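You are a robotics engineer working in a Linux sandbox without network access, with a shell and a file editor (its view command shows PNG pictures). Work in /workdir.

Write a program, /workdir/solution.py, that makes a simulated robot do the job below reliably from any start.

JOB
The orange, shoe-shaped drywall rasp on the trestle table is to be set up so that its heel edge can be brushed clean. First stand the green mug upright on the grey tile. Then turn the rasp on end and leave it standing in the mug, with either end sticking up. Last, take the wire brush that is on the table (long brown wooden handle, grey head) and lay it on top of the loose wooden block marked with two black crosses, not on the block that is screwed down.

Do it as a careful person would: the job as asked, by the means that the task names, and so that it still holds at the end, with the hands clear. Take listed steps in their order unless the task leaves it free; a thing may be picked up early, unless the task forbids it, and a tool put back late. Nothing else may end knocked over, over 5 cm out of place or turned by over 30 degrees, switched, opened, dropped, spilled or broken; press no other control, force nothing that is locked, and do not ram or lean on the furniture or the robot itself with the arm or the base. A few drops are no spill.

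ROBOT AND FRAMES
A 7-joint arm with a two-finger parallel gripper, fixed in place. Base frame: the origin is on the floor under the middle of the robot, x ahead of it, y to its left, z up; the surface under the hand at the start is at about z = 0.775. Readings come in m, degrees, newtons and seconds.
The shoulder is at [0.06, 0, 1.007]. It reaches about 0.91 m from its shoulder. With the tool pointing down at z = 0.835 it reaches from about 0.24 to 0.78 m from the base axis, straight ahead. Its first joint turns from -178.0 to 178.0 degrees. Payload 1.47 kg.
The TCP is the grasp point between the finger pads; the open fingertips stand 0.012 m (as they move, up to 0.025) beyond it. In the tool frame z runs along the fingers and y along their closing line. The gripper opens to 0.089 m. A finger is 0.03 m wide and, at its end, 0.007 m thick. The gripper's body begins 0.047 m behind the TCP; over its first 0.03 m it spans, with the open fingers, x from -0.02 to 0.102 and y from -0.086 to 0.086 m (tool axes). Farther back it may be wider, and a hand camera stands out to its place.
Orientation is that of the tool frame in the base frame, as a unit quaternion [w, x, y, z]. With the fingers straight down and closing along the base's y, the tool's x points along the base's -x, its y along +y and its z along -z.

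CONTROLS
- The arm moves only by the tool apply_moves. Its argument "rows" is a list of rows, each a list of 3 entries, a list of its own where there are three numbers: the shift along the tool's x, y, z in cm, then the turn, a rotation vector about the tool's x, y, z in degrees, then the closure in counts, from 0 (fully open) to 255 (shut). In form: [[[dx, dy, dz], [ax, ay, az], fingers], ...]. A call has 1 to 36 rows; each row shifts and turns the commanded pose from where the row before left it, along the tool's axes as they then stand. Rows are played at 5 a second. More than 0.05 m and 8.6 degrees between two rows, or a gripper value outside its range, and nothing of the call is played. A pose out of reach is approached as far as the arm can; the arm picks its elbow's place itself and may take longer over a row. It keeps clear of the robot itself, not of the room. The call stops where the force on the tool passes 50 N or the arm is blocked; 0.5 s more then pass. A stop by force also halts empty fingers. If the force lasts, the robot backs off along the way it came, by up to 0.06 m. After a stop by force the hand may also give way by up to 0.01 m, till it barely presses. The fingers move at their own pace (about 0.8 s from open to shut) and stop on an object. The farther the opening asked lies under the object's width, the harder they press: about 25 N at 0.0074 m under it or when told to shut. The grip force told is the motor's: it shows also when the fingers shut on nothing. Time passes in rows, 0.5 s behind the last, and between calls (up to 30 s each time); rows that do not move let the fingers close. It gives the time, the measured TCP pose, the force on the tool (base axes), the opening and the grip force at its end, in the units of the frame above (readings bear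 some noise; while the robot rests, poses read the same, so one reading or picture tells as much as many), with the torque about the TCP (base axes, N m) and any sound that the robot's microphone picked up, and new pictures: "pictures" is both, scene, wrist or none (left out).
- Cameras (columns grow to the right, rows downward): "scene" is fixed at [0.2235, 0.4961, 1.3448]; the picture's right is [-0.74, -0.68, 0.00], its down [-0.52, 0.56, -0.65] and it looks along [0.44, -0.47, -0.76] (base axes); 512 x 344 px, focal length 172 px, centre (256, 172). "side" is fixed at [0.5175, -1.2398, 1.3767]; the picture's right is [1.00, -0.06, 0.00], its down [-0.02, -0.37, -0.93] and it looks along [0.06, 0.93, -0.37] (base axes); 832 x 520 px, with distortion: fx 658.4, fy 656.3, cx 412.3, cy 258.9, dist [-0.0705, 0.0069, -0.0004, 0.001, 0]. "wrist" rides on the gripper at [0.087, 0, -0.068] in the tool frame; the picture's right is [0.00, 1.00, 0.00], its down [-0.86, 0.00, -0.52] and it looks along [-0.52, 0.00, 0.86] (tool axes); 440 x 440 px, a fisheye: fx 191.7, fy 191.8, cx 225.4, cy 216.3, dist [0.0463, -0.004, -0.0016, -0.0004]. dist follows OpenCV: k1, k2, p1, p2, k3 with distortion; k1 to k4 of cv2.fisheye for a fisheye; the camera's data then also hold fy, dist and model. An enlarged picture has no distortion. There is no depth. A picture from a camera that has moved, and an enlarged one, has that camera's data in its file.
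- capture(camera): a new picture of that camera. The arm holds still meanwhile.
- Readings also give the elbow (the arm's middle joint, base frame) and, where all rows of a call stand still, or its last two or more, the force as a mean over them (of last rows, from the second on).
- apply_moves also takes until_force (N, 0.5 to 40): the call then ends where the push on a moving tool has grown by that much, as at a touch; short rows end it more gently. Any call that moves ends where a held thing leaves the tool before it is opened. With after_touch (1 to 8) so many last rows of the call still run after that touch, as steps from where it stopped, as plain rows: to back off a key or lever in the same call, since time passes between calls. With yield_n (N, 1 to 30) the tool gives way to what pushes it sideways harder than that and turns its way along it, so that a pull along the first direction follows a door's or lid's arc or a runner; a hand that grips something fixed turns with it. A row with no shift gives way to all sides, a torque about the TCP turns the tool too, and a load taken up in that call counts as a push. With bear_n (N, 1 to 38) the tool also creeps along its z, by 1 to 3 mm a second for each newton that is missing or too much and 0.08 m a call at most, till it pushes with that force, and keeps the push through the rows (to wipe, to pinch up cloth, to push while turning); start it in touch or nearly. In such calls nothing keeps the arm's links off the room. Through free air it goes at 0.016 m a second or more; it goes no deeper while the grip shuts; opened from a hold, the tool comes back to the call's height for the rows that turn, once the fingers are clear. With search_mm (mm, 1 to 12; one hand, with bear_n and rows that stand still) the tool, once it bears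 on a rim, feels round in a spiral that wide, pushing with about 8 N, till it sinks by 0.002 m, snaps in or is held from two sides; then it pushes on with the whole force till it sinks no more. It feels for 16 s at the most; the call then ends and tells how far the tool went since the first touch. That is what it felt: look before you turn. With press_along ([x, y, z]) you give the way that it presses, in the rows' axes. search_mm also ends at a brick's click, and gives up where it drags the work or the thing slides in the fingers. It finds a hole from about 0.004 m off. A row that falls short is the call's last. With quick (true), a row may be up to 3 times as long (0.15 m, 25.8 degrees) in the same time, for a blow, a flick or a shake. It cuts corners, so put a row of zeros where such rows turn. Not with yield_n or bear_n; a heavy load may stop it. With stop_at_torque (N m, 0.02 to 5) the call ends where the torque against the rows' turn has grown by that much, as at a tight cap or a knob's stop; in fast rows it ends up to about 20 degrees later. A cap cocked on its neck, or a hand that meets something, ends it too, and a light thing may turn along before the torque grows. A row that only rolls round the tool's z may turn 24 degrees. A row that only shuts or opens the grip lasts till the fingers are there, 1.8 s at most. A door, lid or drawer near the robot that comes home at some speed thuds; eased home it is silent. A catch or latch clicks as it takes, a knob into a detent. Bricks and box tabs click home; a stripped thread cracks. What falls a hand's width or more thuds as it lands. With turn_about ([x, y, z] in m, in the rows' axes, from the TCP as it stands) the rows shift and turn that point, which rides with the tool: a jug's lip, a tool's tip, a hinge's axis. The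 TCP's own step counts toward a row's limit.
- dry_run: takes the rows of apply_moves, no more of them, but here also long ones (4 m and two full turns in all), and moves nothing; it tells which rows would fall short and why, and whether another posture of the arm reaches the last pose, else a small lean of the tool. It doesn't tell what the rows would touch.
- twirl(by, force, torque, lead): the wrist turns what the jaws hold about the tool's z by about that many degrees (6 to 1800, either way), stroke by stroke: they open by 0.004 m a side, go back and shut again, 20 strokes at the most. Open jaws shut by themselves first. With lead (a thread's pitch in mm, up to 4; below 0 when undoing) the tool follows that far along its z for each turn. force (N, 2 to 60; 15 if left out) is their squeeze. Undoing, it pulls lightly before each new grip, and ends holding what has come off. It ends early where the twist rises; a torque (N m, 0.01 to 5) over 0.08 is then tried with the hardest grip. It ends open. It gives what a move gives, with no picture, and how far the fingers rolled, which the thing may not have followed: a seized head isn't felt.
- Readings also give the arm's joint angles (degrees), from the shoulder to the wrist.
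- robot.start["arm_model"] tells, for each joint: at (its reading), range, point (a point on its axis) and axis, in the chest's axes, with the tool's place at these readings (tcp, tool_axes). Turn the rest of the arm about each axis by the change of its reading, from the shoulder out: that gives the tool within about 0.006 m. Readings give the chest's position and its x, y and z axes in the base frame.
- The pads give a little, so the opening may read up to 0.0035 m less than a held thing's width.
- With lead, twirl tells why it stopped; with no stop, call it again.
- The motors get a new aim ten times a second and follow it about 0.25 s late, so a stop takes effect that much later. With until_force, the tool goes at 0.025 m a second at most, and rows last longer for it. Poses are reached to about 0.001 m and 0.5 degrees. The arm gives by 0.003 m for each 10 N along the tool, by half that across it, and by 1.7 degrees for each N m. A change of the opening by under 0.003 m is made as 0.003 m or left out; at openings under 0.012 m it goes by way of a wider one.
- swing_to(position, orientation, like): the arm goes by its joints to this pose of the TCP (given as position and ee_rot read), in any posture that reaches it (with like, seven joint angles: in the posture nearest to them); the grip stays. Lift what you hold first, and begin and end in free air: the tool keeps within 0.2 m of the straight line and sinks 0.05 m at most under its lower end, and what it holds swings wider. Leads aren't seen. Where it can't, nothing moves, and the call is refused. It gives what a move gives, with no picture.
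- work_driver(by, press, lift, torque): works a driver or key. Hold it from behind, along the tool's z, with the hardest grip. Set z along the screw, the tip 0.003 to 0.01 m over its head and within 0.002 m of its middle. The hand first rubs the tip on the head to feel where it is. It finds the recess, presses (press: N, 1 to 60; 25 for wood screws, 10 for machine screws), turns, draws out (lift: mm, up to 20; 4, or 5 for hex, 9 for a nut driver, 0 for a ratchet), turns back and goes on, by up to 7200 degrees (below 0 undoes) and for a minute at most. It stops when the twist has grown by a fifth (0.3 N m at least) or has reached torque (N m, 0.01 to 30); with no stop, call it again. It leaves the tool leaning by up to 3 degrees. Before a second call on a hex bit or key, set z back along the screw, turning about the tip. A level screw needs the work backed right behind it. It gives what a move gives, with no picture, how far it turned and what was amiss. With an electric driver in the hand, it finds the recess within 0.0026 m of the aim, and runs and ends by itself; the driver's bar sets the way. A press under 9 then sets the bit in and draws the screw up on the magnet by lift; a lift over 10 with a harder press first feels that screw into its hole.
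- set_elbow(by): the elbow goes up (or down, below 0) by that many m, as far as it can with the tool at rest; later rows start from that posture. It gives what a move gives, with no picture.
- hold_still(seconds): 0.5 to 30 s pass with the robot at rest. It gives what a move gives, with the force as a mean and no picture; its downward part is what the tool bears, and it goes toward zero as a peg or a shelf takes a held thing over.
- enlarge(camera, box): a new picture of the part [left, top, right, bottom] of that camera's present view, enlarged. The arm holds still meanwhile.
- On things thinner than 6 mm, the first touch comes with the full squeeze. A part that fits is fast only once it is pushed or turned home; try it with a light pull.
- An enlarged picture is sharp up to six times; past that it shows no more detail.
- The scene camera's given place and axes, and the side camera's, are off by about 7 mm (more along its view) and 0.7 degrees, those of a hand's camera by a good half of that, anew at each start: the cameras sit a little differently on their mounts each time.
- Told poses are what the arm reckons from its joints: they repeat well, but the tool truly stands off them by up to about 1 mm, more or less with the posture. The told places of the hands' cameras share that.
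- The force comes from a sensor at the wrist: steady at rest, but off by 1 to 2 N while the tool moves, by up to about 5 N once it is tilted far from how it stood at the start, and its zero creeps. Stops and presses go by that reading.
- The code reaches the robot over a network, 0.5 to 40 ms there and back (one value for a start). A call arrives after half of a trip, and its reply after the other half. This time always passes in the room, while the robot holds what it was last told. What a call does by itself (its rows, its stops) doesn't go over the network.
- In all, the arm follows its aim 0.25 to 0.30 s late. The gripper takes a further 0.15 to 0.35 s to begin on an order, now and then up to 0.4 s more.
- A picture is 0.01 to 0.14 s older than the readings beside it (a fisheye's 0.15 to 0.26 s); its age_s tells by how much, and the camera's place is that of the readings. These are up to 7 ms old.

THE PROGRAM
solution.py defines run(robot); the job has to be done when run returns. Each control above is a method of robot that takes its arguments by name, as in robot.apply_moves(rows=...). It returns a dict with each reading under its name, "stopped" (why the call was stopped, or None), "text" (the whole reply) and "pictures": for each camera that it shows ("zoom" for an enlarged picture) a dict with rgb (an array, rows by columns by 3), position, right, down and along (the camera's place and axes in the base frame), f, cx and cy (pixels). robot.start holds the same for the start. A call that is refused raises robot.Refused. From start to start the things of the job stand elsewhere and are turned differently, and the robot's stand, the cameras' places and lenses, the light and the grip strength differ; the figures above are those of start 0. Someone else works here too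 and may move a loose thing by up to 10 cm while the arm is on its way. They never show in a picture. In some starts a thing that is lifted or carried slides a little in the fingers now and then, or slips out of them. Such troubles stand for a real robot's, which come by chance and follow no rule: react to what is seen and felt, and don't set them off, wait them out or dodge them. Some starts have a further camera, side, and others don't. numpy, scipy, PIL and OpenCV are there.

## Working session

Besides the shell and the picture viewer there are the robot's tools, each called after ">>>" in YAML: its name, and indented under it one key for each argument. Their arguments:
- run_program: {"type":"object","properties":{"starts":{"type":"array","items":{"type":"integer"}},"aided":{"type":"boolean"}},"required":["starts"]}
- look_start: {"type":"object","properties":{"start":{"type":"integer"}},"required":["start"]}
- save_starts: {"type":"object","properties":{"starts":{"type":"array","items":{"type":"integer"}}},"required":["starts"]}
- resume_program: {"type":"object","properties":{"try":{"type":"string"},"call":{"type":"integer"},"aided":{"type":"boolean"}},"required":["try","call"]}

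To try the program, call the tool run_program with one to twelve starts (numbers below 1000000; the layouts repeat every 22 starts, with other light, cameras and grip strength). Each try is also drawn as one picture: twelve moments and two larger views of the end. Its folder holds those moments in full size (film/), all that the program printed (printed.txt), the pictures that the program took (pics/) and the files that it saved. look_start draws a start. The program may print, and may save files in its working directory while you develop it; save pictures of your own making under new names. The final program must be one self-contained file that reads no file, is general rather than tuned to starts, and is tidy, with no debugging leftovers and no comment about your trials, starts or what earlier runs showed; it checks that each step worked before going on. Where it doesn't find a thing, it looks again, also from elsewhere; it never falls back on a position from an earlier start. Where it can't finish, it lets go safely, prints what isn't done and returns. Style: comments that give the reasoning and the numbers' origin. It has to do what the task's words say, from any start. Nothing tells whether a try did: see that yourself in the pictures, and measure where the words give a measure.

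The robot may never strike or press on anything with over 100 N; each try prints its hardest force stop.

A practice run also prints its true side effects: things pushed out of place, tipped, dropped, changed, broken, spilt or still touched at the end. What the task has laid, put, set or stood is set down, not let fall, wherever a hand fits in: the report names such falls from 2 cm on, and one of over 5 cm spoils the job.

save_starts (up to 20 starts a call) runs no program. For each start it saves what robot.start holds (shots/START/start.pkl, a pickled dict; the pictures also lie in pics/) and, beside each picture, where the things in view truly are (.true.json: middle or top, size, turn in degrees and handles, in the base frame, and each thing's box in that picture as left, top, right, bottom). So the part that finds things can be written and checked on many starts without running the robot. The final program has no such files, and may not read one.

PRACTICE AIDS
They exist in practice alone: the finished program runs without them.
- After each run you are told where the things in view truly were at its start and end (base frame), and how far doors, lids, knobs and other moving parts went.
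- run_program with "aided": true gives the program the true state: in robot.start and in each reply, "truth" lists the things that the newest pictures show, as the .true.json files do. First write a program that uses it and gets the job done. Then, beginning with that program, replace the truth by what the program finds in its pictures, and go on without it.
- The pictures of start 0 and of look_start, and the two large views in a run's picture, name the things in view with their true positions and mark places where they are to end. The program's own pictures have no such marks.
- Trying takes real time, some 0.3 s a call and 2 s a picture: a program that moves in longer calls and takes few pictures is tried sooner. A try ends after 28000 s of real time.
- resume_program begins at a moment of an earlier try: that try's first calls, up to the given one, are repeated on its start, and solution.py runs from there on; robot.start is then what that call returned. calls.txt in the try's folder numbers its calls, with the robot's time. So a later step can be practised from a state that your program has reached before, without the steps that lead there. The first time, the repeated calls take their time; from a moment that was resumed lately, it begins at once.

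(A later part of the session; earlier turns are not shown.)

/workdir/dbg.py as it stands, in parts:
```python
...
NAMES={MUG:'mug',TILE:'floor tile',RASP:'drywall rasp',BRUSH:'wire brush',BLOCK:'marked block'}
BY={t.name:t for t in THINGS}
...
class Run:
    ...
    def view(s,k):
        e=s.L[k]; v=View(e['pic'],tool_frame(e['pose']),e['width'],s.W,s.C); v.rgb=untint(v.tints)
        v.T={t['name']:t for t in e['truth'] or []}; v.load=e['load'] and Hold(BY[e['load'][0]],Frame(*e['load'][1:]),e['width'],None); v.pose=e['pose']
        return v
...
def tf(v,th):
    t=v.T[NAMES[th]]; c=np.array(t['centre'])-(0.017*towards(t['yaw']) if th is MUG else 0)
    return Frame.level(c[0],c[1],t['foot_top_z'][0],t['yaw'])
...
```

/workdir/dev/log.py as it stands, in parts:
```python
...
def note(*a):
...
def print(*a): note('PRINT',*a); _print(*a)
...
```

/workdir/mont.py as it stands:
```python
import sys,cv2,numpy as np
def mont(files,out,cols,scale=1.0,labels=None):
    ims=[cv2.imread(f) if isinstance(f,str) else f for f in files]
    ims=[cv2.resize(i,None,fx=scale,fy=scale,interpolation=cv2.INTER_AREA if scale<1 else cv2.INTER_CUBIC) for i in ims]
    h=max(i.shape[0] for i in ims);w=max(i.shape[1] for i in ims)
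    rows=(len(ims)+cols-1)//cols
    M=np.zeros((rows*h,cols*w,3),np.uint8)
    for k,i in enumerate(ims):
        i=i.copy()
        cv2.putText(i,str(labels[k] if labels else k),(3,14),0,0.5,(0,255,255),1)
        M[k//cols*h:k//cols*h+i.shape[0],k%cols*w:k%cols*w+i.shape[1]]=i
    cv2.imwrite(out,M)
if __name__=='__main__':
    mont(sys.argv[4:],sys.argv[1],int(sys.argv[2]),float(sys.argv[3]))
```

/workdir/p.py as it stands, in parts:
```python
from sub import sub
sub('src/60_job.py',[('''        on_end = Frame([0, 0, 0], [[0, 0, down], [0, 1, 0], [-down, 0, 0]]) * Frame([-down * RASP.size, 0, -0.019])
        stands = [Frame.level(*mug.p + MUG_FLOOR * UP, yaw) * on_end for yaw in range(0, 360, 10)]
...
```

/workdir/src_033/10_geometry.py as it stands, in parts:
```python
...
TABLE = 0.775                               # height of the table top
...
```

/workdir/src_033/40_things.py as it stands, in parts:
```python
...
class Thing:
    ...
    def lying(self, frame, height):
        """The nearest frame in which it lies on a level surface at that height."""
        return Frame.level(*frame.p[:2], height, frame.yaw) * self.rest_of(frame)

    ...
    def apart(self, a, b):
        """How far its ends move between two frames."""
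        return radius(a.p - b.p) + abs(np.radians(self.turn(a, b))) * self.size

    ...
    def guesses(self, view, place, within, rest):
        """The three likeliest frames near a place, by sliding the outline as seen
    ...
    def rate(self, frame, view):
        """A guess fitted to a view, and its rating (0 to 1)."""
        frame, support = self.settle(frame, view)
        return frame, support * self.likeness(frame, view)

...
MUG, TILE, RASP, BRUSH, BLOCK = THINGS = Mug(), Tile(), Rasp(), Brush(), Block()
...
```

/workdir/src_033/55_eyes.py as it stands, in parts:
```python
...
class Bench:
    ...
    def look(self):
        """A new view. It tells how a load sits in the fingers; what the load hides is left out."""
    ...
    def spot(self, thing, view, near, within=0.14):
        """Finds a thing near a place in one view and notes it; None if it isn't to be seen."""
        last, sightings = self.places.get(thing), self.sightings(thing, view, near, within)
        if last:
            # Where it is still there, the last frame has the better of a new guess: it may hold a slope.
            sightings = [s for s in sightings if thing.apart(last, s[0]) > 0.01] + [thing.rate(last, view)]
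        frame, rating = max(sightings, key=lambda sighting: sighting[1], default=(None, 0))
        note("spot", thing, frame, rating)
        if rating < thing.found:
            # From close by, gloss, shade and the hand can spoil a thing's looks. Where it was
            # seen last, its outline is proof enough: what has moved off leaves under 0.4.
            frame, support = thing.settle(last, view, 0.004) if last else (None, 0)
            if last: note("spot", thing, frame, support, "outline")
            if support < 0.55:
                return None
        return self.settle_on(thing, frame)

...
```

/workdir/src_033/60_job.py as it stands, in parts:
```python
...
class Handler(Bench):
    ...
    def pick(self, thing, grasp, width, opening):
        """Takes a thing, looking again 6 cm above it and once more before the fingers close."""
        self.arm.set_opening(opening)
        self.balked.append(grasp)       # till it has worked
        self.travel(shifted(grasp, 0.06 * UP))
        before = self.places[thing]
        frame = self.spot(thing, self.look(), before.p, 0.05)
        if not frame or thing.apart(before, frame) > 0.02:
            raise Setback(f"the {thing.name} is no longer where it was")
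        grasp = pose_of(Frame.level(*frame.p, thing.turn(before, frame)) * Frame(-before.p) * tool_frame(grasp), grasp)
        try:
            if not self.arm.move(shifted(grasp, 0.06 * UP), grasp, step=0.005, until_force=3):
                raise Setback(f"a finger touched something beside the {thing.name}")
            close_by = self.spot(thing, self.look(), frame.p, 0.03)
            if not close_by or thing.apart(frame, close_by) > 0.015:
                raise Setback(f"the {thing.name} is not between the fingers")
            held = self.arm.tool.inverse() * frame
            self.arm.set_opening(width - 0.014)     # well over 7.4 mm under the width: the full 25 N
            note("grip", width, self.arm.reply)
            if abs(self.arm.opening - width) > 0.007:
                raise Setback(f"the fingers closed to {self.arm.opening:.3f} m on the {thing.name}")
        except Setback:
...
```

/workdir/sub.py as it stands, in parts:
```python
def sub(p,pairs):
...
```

View /workdir/v/a.png

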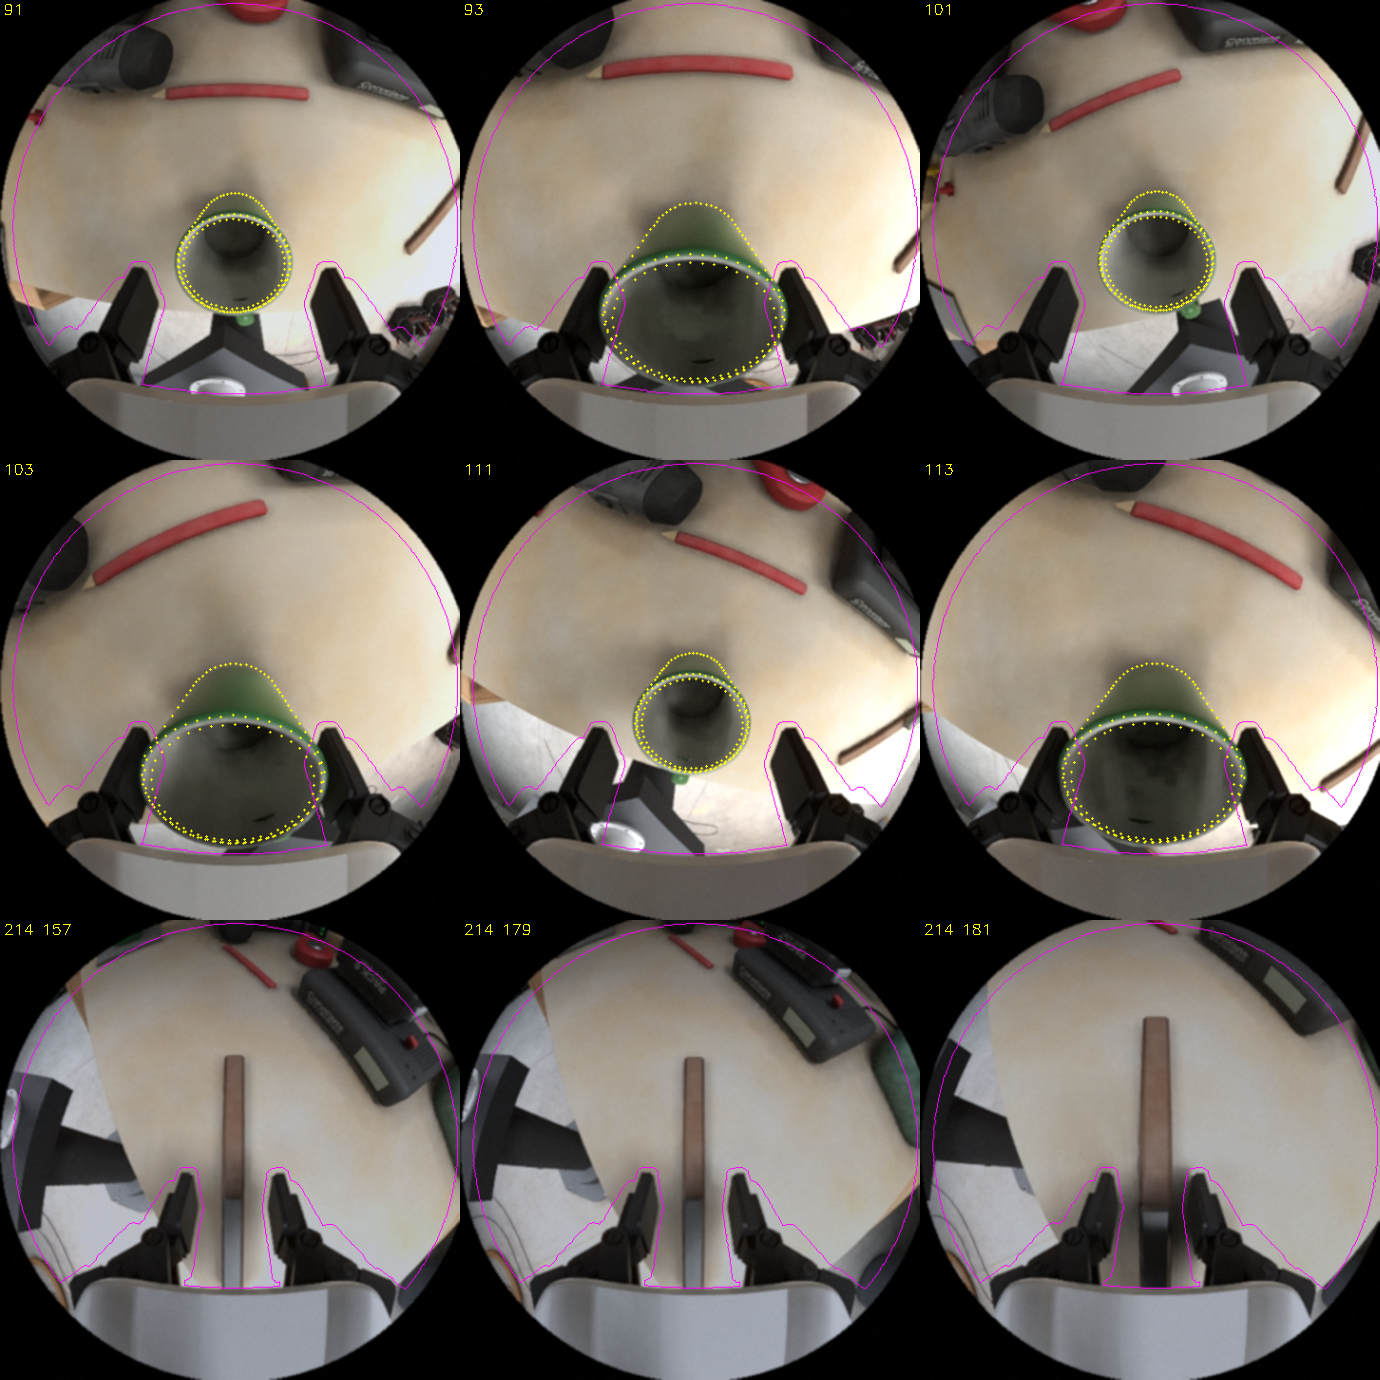

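```bash
cd /workdir && python3 - <<'E'
import glob,re,collections,numpy as np
D=collections.defaultdict(list)
for f in glob.glob('runs/0[123]*_start*/notes.txt'):
    if int(f[5:8])<14: continue
    for l in open(f):
        m=re.search(r'spot (.*?) F\(.*\) ([\d.]+) outline ERR \[(.*?), (.*?)\] (\S+)(.*)',l)
        if m:
            e=np.hypot(float(m[3]),float(m[4]))
            if 'tilt' in m[6] and not re.search(r'tilt [0-3]\b',m[6]): continue
            D[m[1],e>10].append((float(m[2]),f[5:-10],round(e)))
for k in sorted(D):
    a=sorted(D[k]); print(k,len(a), a[-5:] if k[1] else a[:8])
E
```

```text
('brush', np.False_) 15 [(0.3564, '018_start51', 6), (0.3745, '018_start51', 4), (0.3827, '018_start51', 3), (0.3905, '018_start51', 3), (0.4, '018_start51', 3), (0.6066, '018_start51', 7), (0.6087, '018_start51', 7), (0.612, '018_start51', 7)]
('brush', np.True_) 7 [(0.4413, '018_start51', 12), (0.4448, '018_start51', 12), (0.4484, '018_start51', 13), (0.4894, '018_start51', 11), (0.6918, '021_start52', 80)]
('marked block', np.False_) 71 [(0.4878, '014_start30', 1), (0.6, '021_start56', 2), (0.619, '014_start25', 4), (0.6234, '014_start30', 2), (0.6271, '025_start93', 5), (0.6667, '025_start92', 4), (0.6905, '024_start82', 4), (0.6909, '028_start105', 4)]
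('mug', np.False_) 129 [(0.5949, '014_start28', 2), (0.6213, '022_start70', 5), (0.6222, '030_start123', 1), (0.6273, '014_start23', 4), (0.634, '024_start73', 4), (0.6345, '032_start203', 5), (0.6439, '024_start76', 4), (0.6467, '024_start73', 4)]
('mug', np.True_) 9 [(0.2412, '030_start121', 56), (0.2452, '030_start123', 71), (0.2633, '027_start102', 73), (0.2727, '014_start25', 72), (0.3342, '024_start74', 55)]
('rasp', np.True_) 4 [(0.0, '024_start87', 53), (0.0, '027_start107', 96), (0.0, '030_start124', 54), (0.3571, '014_start28', 63)]
('tile', np.False_) 199 [(0.9204, '025_start98', 1), (0.9204, '025_start98', 2), (0.9204, '027_start109', 1), (0.9286, '024_start76', 0), (0.9286, '030_start131', 0), (0.9292, '025_start94', 2), (0.9298, '027_start109', 2), (0.9375, '024_start76', 0)]
```

```bash
cd /workdir && grep -nE "spot brush|PRINT|grip|touch " runs/021_start52/notes.txt | cut -c1-150 | tail -25; grep -h -B3 -A1 "brush is no longer" runs/0[123]*/notes.txt | grep -E "spot|PRINT" | cut -c1-140 | tail -20
```

```text
70:[c140 v45] PRINT Trying again: tipped.
88:[c162 v54] grip 0.0419 {'stopped': None, 't': 252.9, 'wrist_force': [0.0, 0.6, 0.2], 'torque': [-0.1, 0.0, -0.01], 'width': 0.0387, 'finger_force':
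101:[c168 v55] touch True [-0.0003, 0.0001, -0.0023, 0.1379, 0.1594, -0.1164] {'stopped': "stopped in row 8: the force on the tool changed by as much 
108:[c187 v63] spot brush F([444.6, -27.6, 775.0] rv[-0.0, -0.0, -118.2]) 0.8779 ERR [2.6, 0.4] -0.2 tilt 0
109:[c195 v67] spot brush F([443.6, -27.6, 775.0] rv[-0.0, -0.0, -118.2]) 0.8889 ERR [1.6, 0.4] -0.2 tilt 0
112:[c207 v72] spot brush F([442.6, -29.3, 775.0] rv[-0.0, -0.0, -118.3]) 0.8571 ERR [0.6, -1.3] -0.3 tilt 0
113:[c209 v73] spot brush F([439.3, -29.6, 775.0] rv[-0.0, -0.0, -118.2]) 0.0519 ERR [-36.7, -71.6] -0.2 tilt 0
114:[c209 v73] spot brush F([439.3, -29.6, 775.0] rv[-0.0, -0.0, -118.2]) 0.6918 outline ERR [-36.7, -71.6] -0.2 tilt 0
115:[c210 v73] grip 0.0220 {'stopped': None, 't': 347.4, 'wrist_force': [-0.3, 0.4, -0.1], 'torque': [-0.05, -0.03, -0.03], 'width': 0.022, 'finger_fo
118:[c212 v73] PRINT tipping brush [0.4313, -0.0499, 0.8468, 61.1257, 32.3919, -65.9702]
123:[c216 v73] PRINT Trying again: tipped.
125:[c223 v75] spot brush F([508.0, 21.0, 775.0] rv[-0.0, -0.0, -120.2]) 0.8855 ERR [3.0, 0.0] -0.2 tilt 0
132:[c231 v79] spot brush F([508.0, 20.0, 775.0] rv[-0.0, -0.0, -119.8]) propped ERR [3.0, -1.0] 0.2 tilt 0
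135:[c235 v80] spot brush F([506.7, 21.4, 775.0] rv[-0.0, -0.0, -120.4]) 0.9064 ERR [1.7, 0.4] -0.4 tilt 0
136:[c237 v81] spot brush F([504.0, 17.4, 775.0] rv[-0.0, -0.0, -120.2]) 0.8971 ERR [-1.0, -3.6] -0.2 tilt 0
137:[c238 v81] grip 0.0220 {'stopped': None, 't': 411.6, 'wrist_force': [-0.5, 0.6, 0.0], 'torque': [-0.04, -0.03, -0.04], 'width': 0.022, 'finger_for
140:[c240 v81] PRINT tipping brush [0.4944, 0.0019, 0.8466, 59.3821, 31.4502, 66.1677]
145:[c244 v81] PRINT Trying again: tipped.
147:[c249 v83] spot brush F([478.1, 38.5, 775.0] rv[-0.0, -0.0, -122.0]) 0.9080 ERR [3.1, 0.5] -0.0 tilt 0
154:[c257 v87] spot brush F([477.3, 38.2, 775.0] rv[-0.0, -0.0, -121.8]) propped ERR [2.3, 0.2] 0.2 tilt 0
157:[c261 v88] spot brush F([476.3, 38.2, 775.0] rv[-0.0, -0.0, -122.1]) 0.9026 ERR [1.3, 0.2] -0.1 tilt 0
158:[c263 v89] spot brush F([473.6, 34.2, 775.0] rv[-0.0, -0.0, -121.9]) 0.9262 ERR [-1.4, -3.8] 0.1 tilt 0
159:[c264 v89] grip 0.0220 {'stopped': None, 't': 466.8, 'wrist_force': [-0.2, 0.7, -0.2], 'torque': [-0.06, 0.0, -0.03], 'width': 0.022, 'finger_forc
171:[c270 v90] touch True [0.0006, 0.0001, 0.0, 0.1527, 0.3914, 0.174] {'stopped': "stopped in row 7: the force on the tool changed by as much as was 
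172:[c275 v91] spot brush F([888.0, -60.2, 813.0] rv[0.0, 0.0, 179.4]) 0.9526 ERR [2.0, -0.2] -0.6 tilt 0
[c236 v86] spot brush F([418.3, 44.7, 787.4] rv[12.2, -129.1, -114.2]) 0.4875 ERR [-6.7, -13.3] 1.8 tilt 0
[c236 v86] spot brush F([432.7, 48.7, 797.3] rv[9.8, -128.2, -113.1]) 0.4448 outline ERR [7.7, -9.3] 1.7 tilt 0
[c236 v86] PRINT Trying again: the brush is no longer where it was.
[c236 v86] PRINT Not done: lay the brush on the marked block.
[c232 v81] spot brush F([476.4, -137.0, 799.0] rv[-128.5, -121.0, -5.6]) 1.0000 ERR [-0.6, -10.0] -0.5 tilt 180
[c232 v81] PRINT Trying again: the brush is no longer where it was.
[c235 v82] spot marked block F([912.7, -38.5, 775.0] rv[0.0, 0.0, 2.9]) 0.9455 ERR [0.7, 0.5] -0.1 tilt 0
[c251 v88] spot brush F([476.8, -136.8, 799.0] rv[-128.4, -121.1, -5.6]) 1.0000 ERR [-0.2, -9.8] -0.3 tilt 180
[c251 v88] PRINT Trying again: the brush is no longer where it was.
[c254 v89] spot marked block F([912.7, -38.5, 775.0] rv[0.0, 0.0, 2.9]) 0.9205 ERR [0.7, 0.5] -0.1 tilt 0
[c268 v95] spot brush F([477.4, -137.1, 799.0] rv[-128.4, -121.1, -5.6]) 1.0000 ERR [0.4, -10.1] -0.3 tilt 180
[c268 v95] PRINT Trying again: the brush is no longer where it was.
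[c287 v102] spot brush F([476.8, -136.9, 799.0] rv[-128.4, -121.1, -5.6]) 1.0000 ERR [-0.2, -9.9] -0.3 tilt 180
[c287 v102] PRINT Trying again: the brush is no longer where it was.
[c290 v103] spot marked block F([912.7, -38.5, 775.0] rv[0.0, 0.0, 2.9]) 0.9411 ERR [0.7, 0.5] -0.1 tilt 0
[c304 v109] spot brush F([477.1, -136.9, 799.0] rv[-128.2, -121.3, -5.6]) 1.0000 ERR [0.1, -9.9] -0.2 tilt 180
[c304 v109] PRINT Trying again: the brush is no longer where it was.
[c143 v53] spot brush F([433.0, -164.4, 775.0] rv[0.0, 0.0, 5.8]) 0.0000 ERR [1.0, -19.4] -173.2 tilt 0
[c143 v53] spot brush F([458.6, -210.1, 775.0] rv[0.0, 0.0, 178.6]) 0.0000 outline ERR [26.6, -65.1] -0.4 tilt 0
[c143 v53] PRINT Trying again: the brush is no longer where it was.
```

```bash
cd /workdir && cat > t_wide.py <<'E'
from dbg import *
import re
R=Run('021_start52'); v=R.view(73); near=np.array([0.4426,-0.0293,TABLE])
for w in (0.03,0.12):
    print(w,[(F.p.round(3),round(r,2)) for F,r in (BRUSH.rate(BRUSH.lying(g,TABLE),v) for g in BRUSH.guesses(v,near,w,BRUSH.rests[0]))])
# every hover / close look in recent runs: does a wide search pick something else?
bad=0;n=0
for d in sorted(glob.glob('runs/02[457]_start*')+glob.glob('runs/030_start*')):
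    L=open(d+'/notes.txt').read().splitlines(); R=Run(d); L=[l for l in L if ' spot ' in l or ' grip ' in l]
    for i,l in enumerate(L):
        if ' grip ' not in l: continue
        k=int(re.match(r'\[c\d+ v(\d+)',l)[1]); th=BY[re.search(r'spot (.*?) F',L[i-1])[1]]
        for kk in (k-1,k):
            v=R.view(kk); t=v.T.get(NAMES[th])
            if not t or t['tilt']>3: continue
            T=tf(v,th); n+=1
            s=[th.rate(th.lying(g,T.p[2]),v) for g in th.guesses(v,T.p,0.12,th.rests[0])]
            own=th.rate(T,v)[1]; o=[(round(r,2),round(th.apart(T,F),3)) for F,r in s if th.apart(T,F)>0.015 and r>0.4]
            if o: print(d,kk,th.name,round(own,2),o)
print(n)
E
python3 t_wide.py
```

```text
0.03 []
0.12 [(array([0.478, 0.043, 0.775]), 0.94), (array([ 0.41 , -0.083,  0.775]), 0.8), (array([ 0.554, -0.027,  0.775]), 0.0)]
runs/024_start73 39 rasp 1.0 [(0.57, np.float64(0.023))]
runs/024_start73 57 rasp 1.0 [(0.49, np.float64(0.029))]
runs/024_start74 62 brush 1.0 [(0.52, np.float64(0.034))]
runs/024_start75 35 mug 0.0 [(0.42, np.float64(0.081))]
runs/024_start79 59 brush 1.0 [(0.55, np.float64(0.026))]
runs/024_start81 72 brush 0.93 [(0.56, np.float64(0.023))]
runs/024_start82 65 brush 0.95 [(0.5, np.float64(0.036))]
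runs/025_start88 57 brush 1.0 [(0.97, np.float64(0.016))]
runs/025_start89 34 mug 1.0 [(np.float64(0.48), np.float64(0.072))]
runs/025_start89 46 rasp 0.98 [(0.44, np.float64(0.031))]
runs/025_start95 39 rasp 1.0 [(0.53, np.float64(0.029))]
runs/025_start97 35 mug 0.98 [(np.float64(0.41), np.float64(0.097))]
runs/025_start99 41 rasp 0.91 [(0.55, np.float64(0.019))]
runs/025_start99 78 brush 0.95 [(0.49, np.float64(0.029))]
runs/027_start100 65 brush 1.0 [(0.45, np.float64(0.036))]
runs/027_start102 69 brush 0.86 [(0.47, np.float64(0.03))]
runs/027_start109 64 brush 1.0 [(0.51, np.float64(0.033))]
runs/027_start117 45 rasp 1.0 [(0.54, np.float64(0.026))]
runs/030_start120 72 brush 0.97 [(0.42, np.float64(0.034))]
runs/030_start123 83 brush 1.0 [(0.45, np.float64(0.036))]
360
```

```bash
cd /workdir && python3 - <<'E'
from sub import sub
sub('src/60_job.py',[("self.spot(thing, self.look(), before.p, 0.05)","self.spot(thing, self.look(), before.p)"),
("self.spot(thing, self.look(), frame.p, 0.03)","self.spot(thing, self.look(), frame.p)")])
sub('src/55_eyes.py',[("if support < 0.55:","if support < 0.5:"),
("what has moved off leaves under 0.4.","what has moved aside leaves under 0.4.")])
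E
grep -n "self.spot(" src/*.py; python3 build.py && python3 -c "import solution" && awk 'length>120' solution.py; grep -c "note(" solution.py; cp solution.py keep_034.py; cp -r src src_034; md5sum solution.py
```

```text
src/55_eyes.py:200:                    frame = self.spot(thing, self.look_from(lead + shift, self.NEAR), lead, 0.2)
src/55_eyes.py:237:            if not self.spot(thing, self.measure(found.p)[-1], found.p):
src/60_job.py:124:        frame = self.spot(thing, self.look(), before.p)
src/60_job.py:131:            close_by = self.spot(thing, self.look(), frame.p)
src/60_job.py:160:            frame = self.spot(target, self.look(), aimed_at.p)
src/60_job.py:349:        self.spot(TILE, view, mug.p)
1569 lines
0
d9a68c467744699884a6fc0ca39d7d58  solution.py
```

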